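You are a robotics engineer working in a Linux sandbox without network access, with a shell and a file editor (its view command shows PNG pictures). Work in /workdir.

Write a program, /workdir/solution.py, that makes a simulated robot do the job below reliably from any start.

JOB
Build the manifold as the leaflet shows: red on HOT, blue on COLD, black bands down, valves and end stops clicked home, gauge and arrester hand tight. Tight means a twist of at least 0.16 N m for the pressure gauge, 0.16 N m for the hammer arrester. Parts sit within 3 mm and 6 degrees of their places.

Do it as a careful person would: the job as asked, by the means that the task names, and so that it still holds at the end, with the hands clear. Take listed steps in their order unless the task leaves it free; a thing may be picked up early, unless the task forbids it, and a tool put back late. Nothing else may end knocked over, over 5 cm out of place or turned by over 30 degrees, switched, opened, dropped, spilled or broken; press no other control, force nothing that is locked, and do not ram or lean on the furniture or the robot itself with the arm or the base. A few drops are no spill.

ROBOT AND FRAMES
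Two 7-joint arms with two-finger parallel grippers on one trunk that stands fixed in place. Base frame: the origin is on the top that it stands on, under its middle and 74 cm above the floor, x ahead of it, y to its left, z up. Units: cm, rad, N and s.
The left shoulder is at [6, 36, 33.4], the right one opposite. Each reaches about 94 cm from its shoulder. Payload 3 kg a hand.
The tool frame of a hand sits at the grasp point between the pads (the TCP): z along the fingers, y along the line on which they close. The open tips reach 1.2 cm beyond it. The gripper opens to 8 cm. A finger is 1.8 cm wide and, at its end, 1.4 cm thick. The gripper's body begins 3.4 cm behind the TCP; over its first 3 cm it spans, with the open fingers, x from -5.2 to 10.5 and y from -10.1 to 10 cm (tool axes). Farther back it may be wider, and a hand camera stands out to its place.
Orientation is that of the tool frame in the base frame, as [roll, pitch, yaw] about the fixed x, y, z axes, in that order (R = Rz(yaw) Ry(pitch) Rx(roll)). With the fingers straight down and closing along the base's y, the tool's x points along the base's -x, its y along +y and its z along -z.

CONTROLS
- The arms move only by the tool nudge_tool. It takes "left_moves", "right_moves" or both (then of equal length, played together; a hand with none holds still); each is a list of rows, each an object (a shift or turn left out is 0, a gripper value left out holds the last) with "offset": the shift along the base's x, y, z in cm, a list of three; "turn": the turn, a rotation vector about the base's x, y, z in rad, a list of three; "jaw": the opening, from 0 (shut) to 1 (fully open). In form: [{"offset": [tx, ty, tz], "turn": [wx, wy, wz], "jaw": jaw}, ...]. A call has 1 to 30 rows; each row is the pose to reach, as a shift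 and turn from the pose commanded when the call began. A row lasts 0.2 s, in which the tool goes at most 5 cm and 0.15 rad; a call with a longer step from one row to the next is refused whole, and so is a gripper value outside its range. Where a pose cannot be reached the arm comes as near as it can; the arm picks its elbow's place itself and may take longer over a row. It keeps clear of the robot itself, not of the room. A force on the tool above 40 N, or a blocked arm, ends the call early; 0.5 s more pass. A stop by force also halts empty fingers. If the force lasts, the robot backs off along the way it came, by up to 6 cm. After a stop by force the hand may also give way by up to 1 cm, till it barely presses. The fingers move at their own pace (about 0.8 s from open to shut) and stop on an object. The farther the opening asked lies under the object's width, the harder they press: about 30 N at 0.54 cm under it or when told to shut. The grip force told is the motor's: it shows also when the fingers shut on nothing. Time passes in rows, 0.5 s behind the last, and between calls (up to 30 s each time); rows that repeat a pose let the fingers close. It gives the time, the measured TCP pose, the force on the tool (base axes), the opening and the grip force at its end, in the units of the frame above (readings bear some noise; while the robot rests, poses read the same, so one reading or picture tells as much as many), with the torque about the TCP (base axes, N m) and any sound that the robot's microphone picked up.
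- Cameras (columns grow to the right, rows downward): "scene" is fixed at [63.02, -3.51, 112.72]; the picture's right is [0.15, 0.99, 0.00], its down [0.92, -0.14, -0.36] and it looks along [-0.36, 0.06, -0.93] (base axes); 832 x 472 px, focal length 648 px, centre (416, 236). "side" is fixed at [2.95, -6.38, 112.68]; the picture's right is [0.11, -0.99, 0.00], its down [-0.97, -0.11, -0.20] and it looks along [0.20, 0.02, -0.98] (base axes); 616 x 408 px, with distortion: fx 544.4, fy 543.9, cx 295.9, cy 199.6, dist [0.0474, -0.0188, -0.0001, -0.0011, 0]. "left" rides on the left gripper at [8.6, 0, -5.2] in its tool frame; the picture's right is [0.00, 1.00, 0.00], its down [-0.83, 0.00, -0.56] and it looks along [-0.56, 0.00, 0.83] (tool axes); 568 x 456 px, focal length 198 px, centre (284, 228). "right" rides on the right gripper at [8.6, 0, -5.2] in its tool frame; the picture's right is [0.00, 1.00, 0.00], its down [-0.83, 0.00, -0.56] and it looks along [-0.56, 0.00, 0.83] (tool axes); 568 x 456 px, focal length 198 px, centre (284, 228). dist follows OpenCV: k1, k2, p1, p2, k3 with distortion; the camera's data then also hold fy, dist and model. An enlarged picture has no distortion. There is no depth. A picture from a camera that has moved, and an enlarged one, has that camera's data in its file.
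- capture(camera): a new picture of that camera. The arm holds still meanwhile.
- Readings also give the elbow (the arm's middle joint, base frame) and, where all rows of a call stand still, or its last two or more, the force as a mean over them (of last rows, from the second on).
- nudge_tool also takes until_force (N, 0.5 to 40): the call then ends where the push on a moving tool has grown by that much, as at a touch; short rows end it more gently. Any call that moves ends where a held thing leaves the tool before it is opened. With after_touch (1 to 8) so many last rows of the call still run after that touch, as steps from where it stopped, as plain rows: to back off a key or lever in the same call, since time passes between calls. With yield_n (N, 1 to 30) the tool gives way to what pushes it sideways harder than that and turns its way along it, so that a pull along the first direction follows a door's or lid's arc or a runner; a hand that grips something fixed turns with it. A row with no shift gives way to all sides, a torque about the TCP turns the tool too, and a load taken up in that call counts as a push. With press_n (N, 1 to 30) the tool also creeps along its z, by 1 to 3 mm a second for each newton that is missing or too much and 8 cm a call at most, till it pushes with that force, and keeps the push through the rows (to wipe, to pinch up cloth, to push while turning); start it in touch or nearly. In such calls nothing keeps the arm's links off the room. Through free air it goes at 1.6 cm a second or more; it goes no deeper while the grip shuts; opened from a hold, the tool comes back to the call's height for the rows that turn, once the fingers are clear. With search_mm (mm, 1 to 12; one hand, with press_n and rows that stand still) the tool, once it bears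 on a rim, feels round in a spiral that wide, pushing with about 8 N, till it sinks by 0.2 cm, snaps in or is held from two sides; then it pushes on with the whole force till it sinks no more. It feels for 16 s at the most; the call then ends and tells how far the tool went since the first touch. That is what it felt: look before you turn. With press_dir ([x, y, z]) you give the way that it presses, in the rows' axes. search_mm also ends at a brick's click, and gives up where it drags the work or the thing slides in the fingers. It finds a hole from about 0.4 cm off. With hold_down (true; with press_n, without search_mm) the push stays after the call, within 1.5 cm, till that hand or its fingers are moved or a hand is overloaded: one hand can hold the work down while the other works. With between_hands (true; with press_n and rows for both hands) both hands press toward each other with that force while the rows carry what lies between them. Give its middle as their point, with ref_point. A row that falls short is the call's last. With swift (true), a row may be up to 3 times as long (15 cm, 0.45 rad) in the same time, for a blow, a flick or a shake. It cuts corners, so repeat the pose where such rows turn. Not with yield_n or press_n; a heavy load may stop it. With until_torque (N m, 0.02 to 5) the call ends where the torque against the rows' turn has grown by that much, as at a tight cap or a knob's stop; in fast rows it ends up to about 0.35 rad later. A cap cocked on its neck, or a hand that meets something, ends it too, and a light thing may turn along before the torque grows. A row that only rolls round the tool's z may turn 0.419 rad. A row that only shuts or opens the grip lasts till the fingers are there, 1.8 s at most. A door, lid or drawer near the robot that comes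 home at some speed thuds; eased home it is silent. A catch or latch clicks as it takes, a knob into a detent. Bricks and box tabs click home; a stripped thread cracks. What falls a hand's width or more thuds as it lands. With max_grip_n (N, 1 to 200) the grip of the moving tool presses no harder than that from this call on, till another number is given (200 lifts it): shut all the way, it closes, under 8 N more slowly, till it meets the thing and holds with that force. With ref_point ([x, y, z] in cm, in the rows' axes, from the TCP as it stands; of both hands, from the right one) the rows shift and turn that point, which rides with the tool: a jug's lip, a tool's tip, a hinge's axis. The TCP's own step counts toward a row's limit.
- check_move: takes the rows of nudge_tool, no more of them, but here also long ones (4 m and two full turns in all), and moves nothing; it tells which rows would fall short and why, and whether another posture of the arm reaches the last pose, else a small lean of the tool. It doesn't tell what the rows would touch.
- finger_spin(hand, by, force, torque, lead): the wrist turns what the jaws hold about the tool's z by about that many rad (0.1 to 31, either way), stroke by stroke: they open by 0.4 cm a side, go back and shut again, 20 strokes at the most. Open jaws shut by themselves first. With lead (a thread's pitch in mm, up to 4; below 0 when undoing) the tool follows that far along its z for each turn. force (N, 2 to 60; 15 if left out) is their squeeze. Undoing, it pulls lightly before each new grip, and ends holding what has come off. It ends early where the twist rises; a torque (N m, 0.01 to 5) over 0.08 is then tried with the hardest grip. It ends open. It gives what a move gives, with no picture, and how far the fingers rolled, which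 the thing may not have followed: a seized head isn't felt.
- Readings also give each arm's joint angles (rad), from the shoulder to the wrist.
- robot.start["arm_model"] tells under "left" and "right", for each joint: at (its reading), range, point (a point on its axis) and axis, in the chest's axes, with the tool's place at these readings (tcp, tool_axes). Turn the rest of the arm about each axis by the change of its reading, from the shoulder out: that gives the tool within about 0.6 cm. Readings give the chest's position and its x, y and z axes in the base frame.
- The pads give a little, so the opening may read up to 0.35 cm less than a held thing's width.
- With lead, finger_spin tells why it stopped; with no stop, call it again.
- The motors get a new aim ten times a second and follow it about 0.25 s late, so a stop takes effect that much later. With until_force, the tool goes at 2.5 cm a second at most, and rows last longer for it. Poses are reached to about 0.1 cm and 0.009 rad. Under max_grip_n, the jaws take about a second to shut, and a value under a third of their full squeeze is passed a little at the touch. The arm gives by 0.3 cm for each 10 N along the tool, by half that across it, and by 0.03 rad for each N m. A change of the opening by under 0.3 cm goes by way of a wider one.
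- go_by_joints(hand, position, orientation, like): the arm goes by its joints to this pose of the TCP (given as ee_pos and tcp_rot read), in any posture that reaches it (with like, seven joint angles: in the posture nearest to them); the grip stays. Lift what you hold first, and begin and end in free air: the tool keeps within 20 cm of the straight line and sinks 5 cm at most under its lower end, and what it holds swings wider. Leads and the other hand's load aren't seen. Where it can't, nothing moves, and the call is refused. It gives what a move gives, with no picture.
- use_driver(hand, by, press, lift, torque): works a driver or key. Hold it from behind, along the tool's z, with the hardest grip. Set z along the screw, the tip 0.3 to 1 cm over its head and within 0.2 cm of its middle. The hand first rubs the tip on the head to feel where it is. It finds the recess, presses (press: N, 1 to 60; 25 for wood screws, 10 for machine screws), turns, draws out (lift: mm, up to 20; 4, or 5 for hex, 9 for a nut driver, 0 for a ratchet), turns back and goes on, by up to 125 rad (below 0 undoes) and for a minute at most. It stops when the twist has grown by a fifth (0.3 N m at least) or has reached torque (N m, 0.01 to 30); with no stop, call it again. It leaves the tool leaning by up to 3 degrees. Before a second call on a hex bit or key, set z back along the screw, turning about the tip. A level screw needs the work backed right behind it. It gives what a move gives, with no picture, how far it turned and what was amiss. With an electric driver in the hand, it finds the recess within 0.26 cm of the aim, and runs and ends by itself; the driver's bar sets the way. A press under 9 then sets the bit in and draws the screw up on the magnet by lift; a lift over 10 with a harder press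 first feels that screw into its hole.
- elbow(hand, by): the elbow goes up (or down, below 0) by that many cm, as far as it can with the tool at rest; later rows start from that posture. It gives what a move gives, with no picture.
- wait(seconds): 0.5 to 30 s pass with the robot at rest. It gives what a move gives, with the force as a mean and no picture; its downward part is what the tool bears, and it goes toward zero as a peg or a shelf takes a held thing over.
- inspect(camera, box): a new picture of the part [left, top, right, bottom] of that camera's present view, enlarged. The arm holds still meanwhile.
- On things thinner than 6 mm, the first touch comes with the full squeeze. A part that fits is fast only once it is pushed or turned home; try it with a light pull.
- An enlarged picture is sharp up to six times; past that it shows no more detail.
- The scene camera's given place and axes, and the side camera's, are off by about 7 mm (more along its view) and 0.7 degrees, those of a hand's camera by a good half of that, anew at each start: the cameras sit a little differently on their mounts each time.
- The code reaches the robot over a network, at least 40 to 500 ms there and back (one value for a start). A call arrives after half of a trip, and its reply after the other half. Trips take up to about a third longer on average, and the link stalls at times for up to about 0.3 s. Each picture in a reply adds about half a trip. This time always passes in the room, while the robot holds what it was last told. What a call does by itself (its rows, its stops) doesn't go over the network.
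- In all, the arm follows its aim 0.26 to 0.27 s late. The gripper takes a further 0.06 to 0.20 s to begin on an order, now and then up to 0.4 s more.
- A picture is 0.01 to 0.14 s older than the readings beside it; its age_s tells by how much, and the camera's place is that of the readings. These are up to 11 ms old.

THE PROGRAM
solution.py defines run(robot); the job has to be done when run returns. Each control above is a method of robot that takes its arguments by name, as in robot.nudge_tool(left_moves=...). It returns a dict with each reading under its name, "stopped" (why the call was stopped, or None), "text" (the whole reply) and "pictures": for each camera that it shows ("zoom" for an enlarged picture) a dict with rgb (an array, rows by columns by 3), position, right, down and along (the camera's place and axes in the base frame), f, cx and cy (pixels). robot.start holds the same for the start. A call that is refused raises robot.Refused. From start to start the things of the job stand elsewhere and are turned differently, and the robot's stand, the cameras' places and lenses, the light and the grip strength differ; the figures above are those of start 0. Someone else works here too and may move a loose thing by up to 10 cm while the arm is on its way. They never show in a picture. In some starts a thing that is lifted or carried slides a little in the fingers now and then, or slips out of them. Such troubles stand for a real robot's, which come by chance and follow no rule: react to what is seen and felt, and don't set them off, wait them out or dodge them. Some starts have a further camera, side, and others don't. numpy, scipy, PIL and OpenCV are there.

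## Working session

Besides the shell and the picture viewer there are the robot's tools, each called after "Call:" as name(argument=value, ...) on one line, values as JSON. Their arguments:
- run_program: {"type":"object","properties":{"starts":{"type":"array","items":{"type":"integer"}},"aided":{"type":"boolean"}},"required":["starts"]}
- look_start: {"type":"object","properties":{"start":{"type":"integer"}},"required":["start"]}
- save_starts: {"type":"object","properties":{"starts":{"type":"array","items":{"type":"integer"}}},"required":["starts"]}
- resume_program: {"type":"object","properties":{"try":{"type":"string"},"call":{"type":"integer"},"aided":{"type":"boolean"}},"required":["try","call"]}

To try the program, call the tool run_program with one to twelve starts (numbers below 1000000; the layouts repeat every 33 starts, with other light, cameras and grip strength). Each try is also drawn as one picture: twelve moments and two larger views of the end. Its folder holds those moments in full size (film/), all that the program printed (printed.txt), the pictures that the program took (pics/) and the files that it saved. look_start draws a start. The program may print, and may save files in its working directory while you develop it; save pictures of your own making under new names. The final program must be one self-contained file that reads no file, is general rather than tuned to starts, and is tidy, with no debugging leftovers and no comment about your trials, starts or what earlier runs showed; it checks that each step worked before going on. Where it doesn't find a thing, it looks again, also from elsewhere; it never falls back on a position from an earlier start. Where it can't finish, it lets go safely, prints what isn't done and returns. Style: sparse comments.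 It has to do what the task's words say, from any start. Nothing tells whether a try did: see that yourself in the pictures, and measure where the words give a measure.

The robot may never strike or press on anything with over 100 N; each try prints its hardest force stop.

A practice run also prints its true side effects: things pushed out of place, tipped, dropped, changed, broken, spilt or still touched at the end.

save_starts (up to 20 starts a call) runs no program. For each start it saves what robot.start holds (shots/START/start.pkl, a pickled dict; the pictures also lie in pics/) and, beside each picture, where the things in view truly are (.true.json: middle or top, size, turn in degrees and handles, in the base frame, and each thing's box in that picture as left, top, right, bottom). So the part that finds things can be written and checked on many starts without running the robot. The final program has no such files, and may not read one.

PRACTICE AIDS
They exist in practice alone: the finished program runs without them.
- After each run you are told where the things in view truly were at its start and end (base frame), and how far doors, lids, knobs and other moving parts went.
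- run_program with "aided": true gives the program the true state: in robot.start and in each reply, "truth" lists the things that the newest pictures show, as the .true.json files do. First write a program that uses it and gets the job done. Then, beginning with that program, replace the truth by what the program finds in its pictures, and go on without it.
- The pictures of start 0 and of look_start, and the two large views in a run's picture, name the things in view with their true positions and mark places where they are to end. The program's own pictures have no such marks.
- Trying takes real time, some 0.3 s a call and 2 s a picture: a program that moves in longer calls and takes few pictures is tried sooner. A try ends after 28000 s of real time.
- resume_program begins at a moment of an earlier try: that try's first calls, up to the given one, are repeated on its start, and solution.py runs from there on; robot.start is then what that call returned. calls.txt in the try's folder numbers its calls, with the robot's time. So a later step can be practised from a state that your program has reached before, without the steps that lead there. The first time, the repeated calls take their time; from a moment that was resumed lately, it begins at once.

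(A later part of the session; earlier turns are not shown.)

Call:
run_program(starts=[0,1,2,3,4,5,6,7,11,12,18], aided=true)

```text
start 0: the program ran to its end; ended at 2121 s after 1062 calls; force stops 0; side effects: none; picture: runs/033_start0/film.png
truly, at the start (base frame, cm): red riser pipe middle [45.0, -34.5, 4.8], turned -90.0 degrees; blue riser pipe middle [45.0, -27.5, 4.8], turned -90.0 degrees; blue riser pipe middle [45.0, -20.5, 4.8], turned -90.0 degrees; red riser pipe middle [37.5, -34.5, 4.8], turned -90.0 degrees; blue riser pipe middle [37.5, -27.5, 4.8], turned -90.0 degrees; red riser pipe middle [37.5, -20.5, 4.8], turned -90.0 degrees; red stop valve middle [23.5, 39.0, 3.9], turned -90.0 degrees; blue stop valve middle [23.5, 32.0, 3.9], turned -90.0 degrees; blue stop valve middle [23.5, 25.0, 3.9], turned -90.0 degrees; red stop valve middle [31.0, 39.0, 3.9], turned -90.0 degrees; blue stop valve middle [31.0, 32.0, 3.9], turned -90.0 degrees; red stop valve middle [31.0, 25.0, 3.9], turned -90.0 degrees; push-fit end stop middle [21.1, -21.1, 2.2], turned 85.0 degrees; push-fit end stop middle [22.5, -27.5, 2.2], turned -90.0 degrees; push-fit end stop middle [17.3, -36.8, 2.2], turned 126.0 degrees; push-fit end stop middle [28.9, -19.0, 2.2], turned 105.0 degrees
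truly, at the end (base frame, cm): red riser pipe middle [37.3, 5.5, 15.9], turned -36.0 degrees; blue riser pipe middle [27.6, -1.5, 15.8], turned -40.0 degrees; blue riser pipe middle [27.7, 5.5, 15.8], turned -47.0 degrees; red riser pipe middle [37.2, -8.5, 15.8], turned -45.0 degrees; blue riser pipe middle [27.7, -8.5, 15.8], turned -58.0 degrees; red riser pipe middle [37.3, -1.5, 15.8], turned -67.0 degrees; red stop valve middle [36.7, -8.5, 10.7], turned -93.0 degrees; blue stop valve middle [27.2, -8.5, 10.7], turned -89.0 degrees; blue stop valve middle [27.1, -1.5, 10.7], turned -89.0 degrees; red stop valve middle [36.8, -1.5, 10.7], turned -89.0 degrees; blue stop valve middle [27.2, 5.5, 10.7], turned -90.0 degrees; red stop valve middle [36.7, 5.5, 10.8], turned -91.0 degrees; push-fit end stop middle [27.6, -1.6, 19.2], turned 88.0 degrees; push-fit end stop middle [27.8, 5.5, 19.1], turned 13.0 degrees; push-fit end stop middle [27.7, -8.5, 19.1], turned -176.0 degrees; push-fit end stop middle [37.2, -8.5, 19.1], turned 138.0 degrees
valve 1 on COLD: the valve slipped out of the fingers
The manifold is built.

start 1: the program ran to its end; ended at 1951 s after 1043 calls; force stops 0; side effects: none; picture: runs/033_start1/film.png
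truly, at the start (base frame, cm): red riser pipe middle [45.0, -34.5, 4.8], turned -90.0 degrees; blue riser pipe middle [45.0, -27.5, 4.8], turned -90.0 degrees; blue riser pipe middle [45.0, -20.5, 4.8], turned -90.0 degrees; red riser pipe middle [37.5, -34.5, 4.8], turned -90.0 degrees; blue riser pipe middle [37.5, -27.5, 4.8], turned -90.0 degrees; red riser pipe middle [37.5, -20.5, 4.8], turned -90.0 degrees; red stop valve middle [23.5, 39.0, 3.9], turned -90.0 degrees; blue stop valve middle [23.5, 32.0, 3.9], turned -90.0 degrees; blue stop valve middle [23.5, 25.0, 3.9], turned -90.0 degrees; red stop valve middle [35.9, 39.1, 3.9], turned -34.0 degrees; blue stop valve middle [32.4, 32.0, 3.9], turned -69.0 degrees; red stop valve middle [33.8, 26.2, 3.9], turned 97.0 degrees; push-fit end stop middle [18.3, -21.4, 2.2], turned 159.0 degrees; push-fit end stop middle [22.5, -27.5, 2.2], turned -90.0 degrees; push-fit end stop middle [4.1, -19.1, 1.3], turned 39.0 degrees; push-fit end stop middle [48.4, -18.2, 2.2], turned -23.0 degrees
truly, at the end (base frame, cm): red riser pipe middle [37.2, 5.8, 15.8], turned -36.0 degrees; blue riser pipe middle [27.6, 5.7, 15.8], turned -41.0 degrees; blue riser pipe middle [27.5, -1.4, 15.8], turned -53.0 degrees; red riser pipe middle [37.3, -8.3, 15.8], turned -52.0 degrees; blue riser pipe middle [27.6, -8.4, 15.7], turned -53.0 degrees; red riser pipe middle [37.2, -1.1, 15.8], turned -67.0 degrees; red stop valve middle [36.7, -8.3, 10.7], turned -88.0 degrees; blue stop valve middle [27.1, -8.3, 10.7], turned -89.0 degrees; blue stop valve middle [27.0, -1.3, 10.7], turned -91.0 degrees; red stop valve middle [36.6, 5.8, 10.7], turned -89.0 degrees; blue stop valve middle [27.0, 5.7, 10.7], turned -90.0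 degrees; red stop valve middle [36.7, -1.2, 10.7], turned -89.0 degrees; push-fit end stop middle [27.4, -1.4, 19.1], turned -163.0 degrees; push-fit end stop middle [27.6, 5.6, 19.1], turned -6.0 degrees; push-fit end stop middle [27.6, -8.4, 19.1], turned 44.0 degrees; push-fit end stop middle [37.2, -1.1, 19.2], turned 31.0 degrees
The manifold is built.

start 2: the program ran to its end; ended at 1863 s after 1127 calls; force stops 0; side effects: none; picture: runs/033_start2/film.png
truly, at the start (base frame, cm): red riser pipe middle [50.0, -34.5, 4.8], turned -90.0 degrees; blue riser pipe middle [50.0, -27.5, 4.8], turned -90.0 degrees; blue riser pipe middle [50.0, -20.5, 4.8], turned -90.0 degrees; red riser pipe middle [42.5, -34.5, 4.8], turned -90.0 degrees; blue riser pipe middle [42.5, -27.5, 4.8], turned -90.0 degrees; red riser pipe middle [42.5, -20.5, 4.8], turned -90.0 degrees; red stop valve middle [27.1, 40.2, 3.9], turned -124.0 degrees; blue stop valve middle [28.5, 32.0, 3.9], turned -90.0 degrees; blue stop valve middle [28.5, 25.0, 3.9], turned -90.0 degrees; red stop valve middle [35.7, 40.7, 3.9], turned -156.0 degrees; blue stop valve middle [36.0, 32.0, 3.9], turned -90.0 degrees; red stop valve middle [36.0, 25.0, 3.9], turned -90.0 degrees; push-fit end stop middle [27.5, -20.5, 2.2], turned -90.0 degrees; push-fit end stop middle [31.6, -27.9, 2.2], turned -84.0 degrees; push-fit end stop middle [24.2, -33.6, 2.2], turned 24.0 degrees; push-fit end stop middle [36.9, -16.9, 2.2], turned 152.0 degrees
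truly, at the end (base frame, cm): red riser pipe middle [42.0, -0.7, 15.8], turned -45.0 degrees; blue riser pipe middle [32.2, 5.9, 15.7], turned -38.0 degrees; blue riser pipe middle [32.7, -8.1, 15.9], turned -64.0 degrees; red riser pipe middle [42.3, -7.7, 15.8], turned -51.0 degrees; blue riser pipe middle [32.3, -1.0, 15.7], turned -50.0 degrees; red riser pipe middle [41.8, 6.2, 15.7], turned -67.0 degrees; red stop valve middle [41.7, -7.7, 10.7], turned -90.0 degrees; blue stop valve middle [32.1, -8.0, 10.8], turned -89.0 degrees; blue stop valve middle [31.9, -1.0, 10.7], turned -89.0 degrees; red stop valve middle [41.5, -0.7, 10.7], turned -88.0 degrees; blue stop valve middle [31.6, 6.0, 10.7], turned -87.0 degrees; red stop valve middle [41.2, 6.3, 10.7], turned -88.0 degrees; push-fit end stop middle [32.1, 5.9, 19.1], turned -33.0 degrees; push-fit end stop middle [42.3, -7.7, 19.1], turned -52.0 degrees; push-fit end stop middle [32.8, -8.1, 19.2], turned 150.0 degrees; push-fit end stop middle [32.3, -1.0, 19.1], turned 173.0 degrees
valve 1 on COLD: the valve slipped out of the fingers
end stop 3 on HOT: the end stop slipped out of the fingers
The manifold is built.

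start 3: the program ran to its end; ended at 1703 s after 1026 calls; force stops 1, the hardest at 40 N; side effects: none; picture: runs/033_start3/film.png
truly, at the start (base frame, cm): red riser pipe middle [50.0, -34.5, 4.8], turned -90.0 degrees; blue riser pipe middle [50.0, -27.5, 4.8], turned -90.0 degrees; blue riser pipe middle [50.0, -20.5, 4.8], turned -90.0 degrees; red riser pipe middle [42.5, -34.5, 4.8], turned -90.0 degrees; blue riser pipe middle [42.5, -27.5, 4.8], turned -90.0 degrees; red riser pipe middle [42.5, -20.5, 4.8], turned -90.0 degrees; red stop valve middle [26.9, 38.6, 3.9], turned 176.0 degrees; blue stop valve middle [28.5, 32.0, 3.9], turned -90.0 degrees; blue stop valve middle [28.5, 25.0, 3.9], turned -90.0 degrees; red stop valve middle [36.0, 39.0, 3.9], turned -90.0 degrees; blue stop valve middle [36.0, 32.0, 3.9], turned -90.0 degrees; red stop valve middle [38.5, 25.9, 3.9], turned 89.0 degrees; push-fit end stop middle [27.5, -20.5, 2.2], turned -90.0 degrees; push-fit end stop middle [22.0, -22.7, 2.2], turned 89.0 degrees; push-fit end stop middle [19.6, -32.4, 1.2], turned -88.0 degrees; push-fit end stop middle [34.0, -20.5, 2.2], turned -90.0 degrees
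truly, at the end (base frame, cm): red riser pipe middle [42.3, -1.4, 15.8], turned -48.0 degrees; blue riser pipe middle [32.6, -1.4, 15.8], turned -47.0 degrees; blue riser pipe middle [32.5, -8.3, 15.8], turned -62.0 degrees; red riser pipe middle [42.2, 5.6, 15.7], turned -45.0 degrees; blue riser pipe middle [32.6, 5.6, 15.8], turned -48.0 degrees; red riser pipe middle [42.3, -8.4, 15.8], turned -71.0 degrees; red stop valve middle [41.7, -8.3, 10.7], turned -89.0 degrees; blue stop valve middle [32.1, -8.3, 10.7], turned -90.0 degrees; blue stop valve middle [32.1, -1.3, 10.7], turned -90.0 degrees; red stop valve middle [41.7, -1.3, 10.7], turned -94.0 degrees; blue stop valve middle [32.1, 5.7, 10.7], turned -91.0 degrees; red stop valve middle [41.7, 5.7, 10.7], turned -88.0 degrees; push-fit end stop middle [42.3, -8.4, 19.1], turned -50.0 degrees; push-fit end stop middle [32.6, -1.4, 19.1], turned -143.0 degrees; push-fit end stop middle [32.5, -8.3, 19.1], turned -139.0 degrees; push-fit end stop middle [42.2, 5.6, 19.1], turned -66.0 degrees
The manifold is built.

start 4: the program ran to its end; ended at 1945 s after 1029 calls; force stops 1, the hardest at 40 N; side effects: none; picture: runs/033_start4/film.png
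truly, at the start (base frame, cm): red riser pipe middle [50.0, -34.5, 4.8], turned -90.0 degrees; blue riser pipe middle [50.0, -27.5, 4.8], turned -90.0 degrees; blue riser pipe middle [50.0, -20.5, 4.8], turned -90.0 degrees; red riser pipe middle [42.5, -34.5, 4.8], turned -90.0 degrees; blue riser pipe middle [42.5, -27.5, 4.8], turned -90.0 degrees; red riser pipe middle [42.5, -20.5, 4.8], turned -90.0 degrees; red stop valve middle [28.5, 39.0, 3.9], turned -90.0 degrees; blue stop valve middle [28.8, 44.6, 3.9], turned -162.0 degrees; blue stop valve middle [25.5, 25.7, 3.9], turned 63.0 degrees; red stop valve middle [36.0, 39.0, 3.9], turned -90.0 degrees; blue stop valve middle [39.1, 34.0, 3.9], turned -95.0 degrees; red stop valve middle [36.0, 25.0, 3.9], turned -90.0 degrees; push-fit end stop middle [23.9, -17.6, 2.2], turned -71.0 degrees; push-fit end stop middle [18.5, -23.2, 1.2], turned -91.0 degrees; push-fit end stop middle [27.5, -37.4, 2.2], turned -21.0 degrees; push-fit end stop middle [43.7, -17.0, 2.2], turned 176.0 degrees
truly, at the end (base frame, cm): red riser pipe middle [42.1, -0.5, 15.8], turned -43.0 degrees; blue riser pipe middle [32.5, -0.9, 15.8], turned -47.0 degrees; blue riser pipe middle [32.9, -8.0, 15.7], turned -64.0 degrees; red riser pipe middle [41.7, 6.5, 15.8], turned -42.0 degrees; blue riser pipe middle [32.1, 5.9, 15.7], turned -48.0 degrees; red riser pipe middle [42.5, -7.5, 15.8], turned -74.0 degrees; red stop valve middle [42.0, -7.5, 10.7], turned -89.0 degrees; blue stop valve middle [32.4, -8.0, 10.7], turned -86.0 degrees; blue stop valve middle [32.0, -1.0, 10.7], turned -86.0 degrees; red stop valve middle [41.6, -0.5, 10.7], turned -87.0 degrees; blue stop valve middle [31.6, 5.9, 10.7], turned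 -87.0 degrees; red stop valve middle [41.2, 6.5, 10.7], turned -86.0 degrees; push-fit end stop middle [42.1, -0.5, 19.2], turned -24.0 degrees; push-fit end stop middle [32.9, -8.0, 19.1], turned -171.0 degrees; push-fit end stop middle [32.1, 5.9, 19.1], turned 52.0 degrees; push-fit end stop middle [32.5, -0.9, 19.2], turned -167.0 degrees
end stop 3 on COLD: the end stop is not where it was
The manifold is built.

start 5: the program ran to its end; ended at 1663 s after 1016 calls; force stops 0; side effects: none; picture: runs/033_start5/film.png
truly, at the start (base frame, cm): red riser pipe middle [45.0, -34.5, 4.8], turned -90.0 degrees; blue riser pipe middle [45.0, -27.5, 4.8], turned -90.0 degrees; blue riser pipe middle [45.0, -20.5, 4.8], turned -90.0 degrees; red riser pipe middle [37.5, -34.5, 4.8], turned -90.0 degrees; blue riser pipe middle [37.5, -27.5, 4.8], turned -90.0 degrees; red riser pipe middle [37.5, -20.5, 4.8], turned -90.0 degrees; red stop valve middle [23.5, 39.0, 3.9], turned -90.0 degrees; blue stop valve middle [23.5, 32.0, 3.9], turned -90.0 degrees; blue stop valve middle [23.5, 25.0, 3.9], turned -90.0 degrees; red stop valve middle [31.0, 39.0, 3.9], turned -90.0 degrees; blue stop valve middle [31.0, 32.0, 3.9], turned -90.0 degrees; red stop valve middle [30.9, 26.3, 3.9], turned 30.0 degrees; push-fit end stop middle [11.2, -21.4, 1.3], turned -123.0 degrees; push-fit end stop middle [23.6, -28.2, 2.2], turned 39.0 degrees; push-fit end stop middle [25.0, -40.2, 2.2], turned 103.0 degrees; push-fit end stop middle [29.0, -20.5, 2.2], turned -90.0 degrees
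truly, at the end (base frame, cm): red riser pipe middle [37.2, -1.3, 15.7], turned -45.0 degrees; blue riser pipe middle [27.6, -1.4, 15.7], turned -35.0 degrees; blue riser pipe middle [27.6, 5.5, 15.8], turned -47.0 degrees; red riser pipe middle [37.3, -8.3, 15.8], turned -50.0 degrees; blue riser pipe middle [27.7, -8.4, 15.8], turned -57.0 degrees; red riser pipe middle [37.2, 5.7, 15.8], turned -63.0 degrees; red stop valve middle [36.7, -8.3, 10.7], turned -91.0 degrees; blue stop valve middle [27.2, -8.4, 10.7], turned -89.0 degrees; blue stop valve middle [27.1, -1.4, 10.7], turned -90.0 degrees; red stop valve middle [36.6, 5.7, 10.7], turned -90.0 degrees; blue stop valve middle [27.1, 5.6, 10.7], turned -91.0 degrees; red stop valve middle [36.7, -1.3, 10.7], turned -90.0 degrees; push-fit end stop middle [37.3, -8.2, 19.2], turned 161.0 degrees; push-fit end stop middle [27.7, -8.4, 19.1], turned 62.0 degrees; push-fit end stop middle [37.2, -1.3, 19.1], turned -114.0 degrees; push-fit end stop middle [37.2, 5.7, 19.1], turned -76.0 degrees
end stop 2 on COLD: the end stop slipped out of the fingers
The manifold is built.

start 6: the program ran to its end; ended at 1836 s after 1010 calls; force stops 1, the hardest at 40 N; side effects: mf tip0 is still touched; picture: runs/033_start6/film.png
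truly, at the start (base frame, cm): red riser pipe middle [45.0, -34.5, 4.8], turned -90.0 degrees; blue riser pipe middle [45.0, -27.5, 4.8], turned -90.0 degrees; blue riser pipe middle [45.0, -20.5, 4.8], turned -90.0 degrees; red riser pipe middle [37.5, -34.5, 4.8], turned -90.0 degrees; blue riser pipe middle [37.5, -27.5, 4.8], turned -90.0 degrees; red riser pipe middle [37.5, -20.5, 4.8], turned -90.0 degrees; red stop valve middle [23.5, 39.0, 3.9], turned -90.0 degrees; blue stop valve middle [23.5, 32.0, 3.9], turned -90.0 degrees; blue stop valve middle [23.5, 25.0, 3.9], turned -90.0 degrees; red stop valve middle [31.0, 39.0, 3.9], turned -90.0 degrees; blue stop valve middle [31.0, 32.0, 3.9], turned -90.0 degrees; red stop valve middle [31.0, 25.0, 3.9], turned -90.0 degrees; push-fit end stop middle [13.9, -17.3, 1.2], turned 87.0 degrees; push-fit end stop middle [22.5, -27.5, 2.2], turned -90.0 degrees; push-fit end stop middle [21.0, -41.1, 2.2], turned 76.0 degrees; push-fit end stop middle [25.7, -21.2, 2.2], turned 95.0 degrees
truly, at the end (base frame, cm): red riser pipe middle [37.3, 5.8, 15.8], turned -36.0 degrees; blue riser pipe middle [27.6, -1.2, 15.8], turned -41.0 degrees; blue riser pipe middle [27.6, 5.8, 15.8], turned -47.0 degrees; red riser pipe middle [37.4, -8.2, 15.9], turned -47.0 degrees; blue riser pipe middle [27.6, -8.2, 15.8], turned -58.0 degrees; red riser pipe middle [37.3, -1.1, 15.8], turned -67.0 degrees; red stop valve middle [36.8, -8.2, 10.8], turned -88.0 degrees; blue stop valve middle [27.2, -8.2, 10.7], turned -89.0 degrees; blue stop valve middle [27.1, -1.2, 10.7], turned -89.0 degrees; red stop valve middle [36.7, -1.1, 10.7], turned -90.0 degrees; blue stop valve middle [27.1, 5.8, 10.7], turned -90.0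 degrees; red stop valve middle [36.7, 5.8, 10.7], turned -90.0 degrees; push-fit end stop middle [45.0, 50.1, 43.8], turned 95.0 degrees; push-fit end stop middle [27.6, 5.8, 19.1], turned -39.0 degrees; push-fit end stop middle [27.5, -1.2, 19.2], turned 144.0 degrees; push-fit end stop middle [37.4, -8.2, 19.2], turned 134.0 degrees
end stop 1 on COLD: the end stop is not where it was
Stopped: there is no place to put the end stop down
there is no place to put the end stop down
The left arm keeps its posture: it found no way there; nothing moved
Not done: end stop 3 on COLD

start 7: the program ran to its end; ended at 2757 s after 1517 calls; force stops 0; side effects: none; picture: runs/033_start7/film.png
truly, at the start (base frame, cm): red riser pipe middle [45.0, -34.5, 4.8], turned -90.0 degrees; blue riser pipe middle [45.0, -27.5, 4.8], turned -90.0 degrees; blue riser pipe middle [45.0, -20.5, 4.8], turned -90.0 degrees; red riser pipe middle [37.5, -34.5, 4.8], turned -90.0 degrees; blue riser pipe middle [37.5, -27.5, 4.8], turned -90.0 degrees; red riser pipe middle [37.5, -20.5, 4.8], turned -90.0 degrees; red stop valve middle [23.5, 39.0, 3.9], turned -90.0 degrees; blue stop valve middle [23.4, 32.5, 3.9], turned 54.0 degrees; blue stop valve middle [23.5, 25.0, 3.9], turned -90.0 degrees; red stop valve middle [31.0, 39.0, 3.9], turned -90.0 degrees; blue stop valve middle [31.0, 32.0, 3.9], turned -90.0 degrees; red stop valve middle [29.7, 26.5, 3.9], turned 114.0 degrees; push-fit end stop middle [15.0, -15.8, 1.3], turned -20.0 degrees; push-fit end stop middle [22.5, -27.5, 2.2], turned -90.0 degrees; push-fit end stop middle [7.0, -23.0, 1.3], turned -159.0 degrees; push-fit end stop middle [26.6, -18.1, 2.2], turned -67.0 degrees
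truly, at the end (base frame, cm): red riser pipe middle [45.0, -34.5, 4.8], turned -90.0 degrees; blue riser pipe middle [45.0, -27.5, 4.8], turned -90.0 degrees; blue riser pipe middle [45.0, -20.5, 4.8], turned -90.0 degrees; red riser pipe middle [37.5, -34.5, 4.8], turned -90.0 degrees; blue riser pipe middle [37.5, -27.5, 4.8], turned -90.0 degrees; red riser pipe middle [37.5, -20.5, 4.8], turned -90.0 degrees; red stop valve middle [36.5, -8.1, 10.7], turned -89.0 degrees; blue stop valve middle [59.5, -38.8, 1.4], turned -88.0 degrees; blue stop valve middle [26.8, -1.2, 10.7], turned -90.0 degrees; red stop valve middle [36.3, 6.0, 10.7], turned -90.0 degrees; blue stop valve middle [26.7, 5.8, 10.8], turned -90.0 degrees; red stop valve middle [36.4, -1.0, 10.7], turned -91.0 degrees; push-fit end stop middle [15.0, -15.8, 1.3], turned -20.0 degrees; push-fit end stop middle [22.5, -27.5, 2.2], turned -90.0 degrees; push-fit end stop middle [7.0, -23.0, 1.3], turned -159.0 degrees; push-fit end stop middle [26.6, -18.1, 2.2], turned -67.0 degrees
arrester on HOT: the arrester is not where it was
arrester on HOT: the arrester slipped out of the fingers
valve 3 on COLD: the valve slipped out of the fingers
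valve 3 on COLD: the valve slipped out of the fingers
valve 3 on COLD: the valve slipped out of the fingers
valve 3 on COLD: the hand did not get to the valve
valve 3 on COLD: the valve slipped out of the fingers
Stopped: the valve 3 on COLD would not go home
Stopped: the right arm was stopped on its way: stopped in row 1 (right hand): the held thing left the tool; the commanded pose is now the measured one
Not done: valve 3 on COLD, riser 1 on HOT, riser 2 on HOT, riser 3 on HOT, riser 1 on COLD, riser 2 on COLD, riser 3 on COLD, end stop 1 on HOT, end stop 2 on HOT, end stop 3 on HOT, end stop 1 on COL

start 11: the program ran to its end; ended at 1688 s after 974 calls; force stops 0; side effects: none; picture: runs/033_start11/film.png
truly, at the start (base frame, cm): red riser pipe middle [45.0, -34.5, 4.8], turned -90.0 degrees; blue riser pipe middle [45.0, -27.5, 4.8], turned -90.0 degrees; blue riser pipe middle [45.0, -20.5, 4.8], turned -90.0 degrees; red riser pipe middle [37.5, -34.5, 4.8], turned -90.0 degrees; blue riser pipe middle [37.5, -27.5, 4.8], turned -90.0 degrees; red riser pipe middle [37.5, -20.5, 4.8], turned -90.0 degrees; red stop valve middle [23.5, 39.0, 3.9], turned -90.0 degrees; blue stop valve middle [23.5, 32.0, 3.9], turned -90.0 degrees; blue stop valve middle [23.5, 25.0, 3.9], turned -90.0 degrees; red stop valve middle [31.0, 39.0, 3.9], turned -90.0 degrees; blue stop valve middle [31.0, 32.0, 3.9], turned -90.0 degrees; red stop valve middle [34.7, 25.9, 3.9], turned 143.0 degrees; push-fit end stop middle [18.9, -21.5, 2.2], turned 10.0 degrees; push-fit end stop middle [23.5, -28.4, 2.2], turned -179.0 degrees; push-fit end stop middle [17.8, -40.0, 2.2], turned -90.0 degrees; push-fit end stop middle [41.0, -22.0, 2.2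], turned 1.0 degrees
truly, at the end (base frame, cm): red riser pipe middle [37.2, 5.6, 15.8], turned -37.0 degrees; blue riser pipe middle [27.6, -1.4, 15.8], turned -41.0 degrees; blue riser pipe middle [27.5, 5.6, 15.7], turned -46.0 degrees; red riser pipe middle [37.3, -8.4, 15.8], turned -50.0 degrees; blue riser pipe middle [27.7, -8.4, 15.8], turned -57.0 degrees; red riser pipe middle [37.3, -1.4, 15.8], turned -67.0 degrees; red stop valve middle [36.7, -8.4, 10.7], turned -91.0 degrees; blue stop valve middle [27.1, -8.4, 10.7], turned -89.0 degrees; blue stop valve middle [27.1, -1.4, 10.7], turned -91.0 degrees; red stop valve middle [36.6, 5.6, 10.7], turned -90.0 degrees; blue stop valve middle [27.0, 5.6, 10.7], turned -90.0 degrees; red stop valve middle [36.7, -1.4, 10.7], turned -91.0 degrees; push-fit end stop middle [27.5, 5.6, 19.1], turned 19.0 degrees; push-fit end stop middle [37.3, -8.4, 19.1], turned -71.0 degrees; push-fit end stop middle [27.6, -1.4, 19.1], turned -77.0 degrees; push-fit end stop middle [27.7, -8.4, 19.1], turned 100.0 degrees
The manifold is built.

start 12: the program ran to its end; ended at 1796 s after 1061 calls; force stops 0; side effects: none; picture: runs/033_start12/film.png
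truly, at the start (base frame, cm): red riser pipe middle [50.0, -39.5, 4.8], turned -90.0 degrees; blue riser pipe middle [50.0, -32.5, 4.8], turned -90.0 degrees; blue riser pipe middle [50.0, -25.5, 4.8], turned -90.0 degrees; red riser pipe middle [42.5, -39.5, 4.8], turned -90.0 degrees; blue riser pipe middle [42.5, -32.5, 4.8], turned -90.0 degrees; red riser pipe middle [42.5, -25.5, 4.8], turned -90.0 degrees; red stop valve middle [25.3, 33.5, 3.9], turned 4.0 degrees; blue stop valve middle [28.3, 26.1, 3.9], turned 82.0 degrees; blue stop valve middle [28.5, 20.0, 3.9], turned -90.0 degrees; red stop valve middle [36.0, 34.0, 3.9], turned -90.0 degrees; blue stop valve middle [35.2, 25.9, 3.9], turned -51.0 degrees; red stop valve middle [37.9, 18.8, 3.9], turned 139.0 degrees; push-fit end stop middle [27.5, -25.5, 2.2], turned -90.0 degrees; push-fit end stop middle [27.5, -32.5, 2.2], turned -90.0 degrees; push-fit end stop middle [17.1, -43.0, 1.3], turned -72.0 degrees; push-fit end stop middle [35.1, -22.5, 2.2], turned 21.0 degrees
truly, at the end (base frame, cm): red riser pipe middle [42.1, 0.5, 15.7], turned -42.0 degrees; blue riser pipe middle [32.5, 0.3, 15.7], turned -33.0 degrees; blue riser pipe middle [32.7, -13.6, 15.8], turned -66.0 degrees; red riser pipe middle [42.2, -6.5, 15.8], turned -48.0 degrees; blue riser pipe middle [32.6, -6.7, 15.8], turned -46.0 degrees; red riser pipe middle [42.2, -13.5, 15.8], turned -71.0 degrees; red stop valve middle [41.7, -13.5, 10.7], turned -89.0 degrees; blue stop valve middle [32.1, -13.6, 10.7], turned -90.0 degrees; blue stop valve middle [32.0, -6.6, 10.7], turned -88.0 degrees; red stop valve middle [41.6, 0.5, 10.7], turned -86.0 degrees; blue stop valve middle [32.0, 0.4, 10.7], turned -91.0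 degrees; red stop valve middle [41.6, -6.5, 10.7], turned -88.0 degrees; push-fit end stop middle [32.6, -6.8, 19.2], turned -36.0 degrees; push-fit end stop middle [32.5, 0.3, 19.1], turned -34.0 degrees; push-fit end stop middle [32.7, -13.5, 19.1], turned -44.0 degrees; push-fit end stop middle [42.2, -13.6, 19.1], turned 32.0 degrees
The manifold is built.

start 18: the program ran to its end; ended at 1971 s after 1158 calls; force stops 0; side effects: mf tip0 is still touched; picture: runs/033_start18/film.png
truly, at the start (base frame, cm): red riser pipe middle [45.0, -34.5, 4.8], turned -90.0 degrees; blue riser pipe middle [45.0, -27.5, 4.8], turned -90.0 degrees; blue riser pipe middle [45.0, -20.5, 4.8], turned -90.0 degrees; red riser pipe middle [37.5, -34.5, 4.8], turned -90.0 degrees; blue riser pipe middle [37.5, -27.5, 4.8], turned -90.0 degrees; red riser pipe middle [37.5, -20.5, 4.8], turned -90.0 degrees; red stop valve middle [23.5, 39.0, 3.9], turned -90.0 degrees; blue stop valve middle [23.5, 32.0, 3.9], turned -90.0 degrees; blue stop valve middle [23.5, 25.0, 3.9], turned -90.0 degrees; red stop valve middle [31.0, 39.0, 3.9], turned -90.0 degrees; blue stop valve middle [31.0, 32.0, 3.9], turned -90.0 degrees; red stop valve middle [31.0, 25.0, 3.9], turned -90.0 degrees; push-fit end stop middle [14.3, -21.6, 1.2], turned -87.0 degrees; push-fit end stop middle [22.5, -33.5, 2.2], turned 73.0 degrees; push-fit end stop middle [26.1, -41.2, 2.2], turned -40.0 degrees; push-fit end stop middle [49.6, -6.0, 2.2], turned -90.0 degrees
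truly, at the end (base frame, cm): red riser pipe middle [37.6, -2.3, 15.8], turned -45.0 degrees; blue riser pipe middle [28.3, 5.2, 15.8], turned -45.0 degrees; blue riser pipe middle [27.8, -1.6, 15.8], turned -55.0 degrees; red riser pipe middle [37.3, -9.3, 15.8], turned -49.0 degrees; blue riser pipe middle [27.5, -8.8, 15.8], turned -55.0 degrees; red riser pipe middle [37.9, 4.8, 15.8], turned -69.0 degrees; red stop valve middle [36.6, -9.2, 10.8], turned -94.0 degrees; blue stop valve middle [27.0, -8.7, 10.7], turned -93.0 degrees; blue stop valve middle [27.4, -1.7, 10.7], turned -93.0 degrees; red stop valve middle [37.0, -2.2, 10.7], turned -93.0 degrees; blue stop valve middle [27.7, 5.2, 10.7], turned -92.0 degrees; red stop valve middle [37.3, 4.8, 10.7], turned -94.0 degrees; push-fit end stop middle [45.1, 50.0, 44.0], turned -95.0 degrees; push-fit end stop middle [27.8, -1.6, 19.1], turned 9.0 degrees; push-fit end stop middle [28.3, 5.2, 19.2], turned 55.0 degrees; push-fit end stop middle [37.6, -2.3, 19.1], turned 144.0 degrees
end stop 3 on COLD: the end stop slipped out of the fingers
end stop 3 on COLD: the end stop is not where it was
Stopped: there is no place to put the end stop down
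there is no place to put the end stop down
Not done: end stop 3 on COLD
```

```bash
cd /workdir && wc -l src/*.py dev/hook.py && ls runs | tail -20
```

```text
   66 src/a_head.py
  127 src/b_view.py
  402 src/c_parts.py
  138 src/d_board.py
  257 src/e_arm.py
  192 src/f_plan.py
  565 src/g_job.py
   88 dev/hook.py
 1835 total
029_start4
029_start5
029_start6
029_start7
029_start8
029_start9
030_start2
031_start2
032_start1
033_start0
033_start1
033_start11
033_start12
033_start18
033_start2
033_start3
033_start4
033_start5
033_start6
033_start7
```

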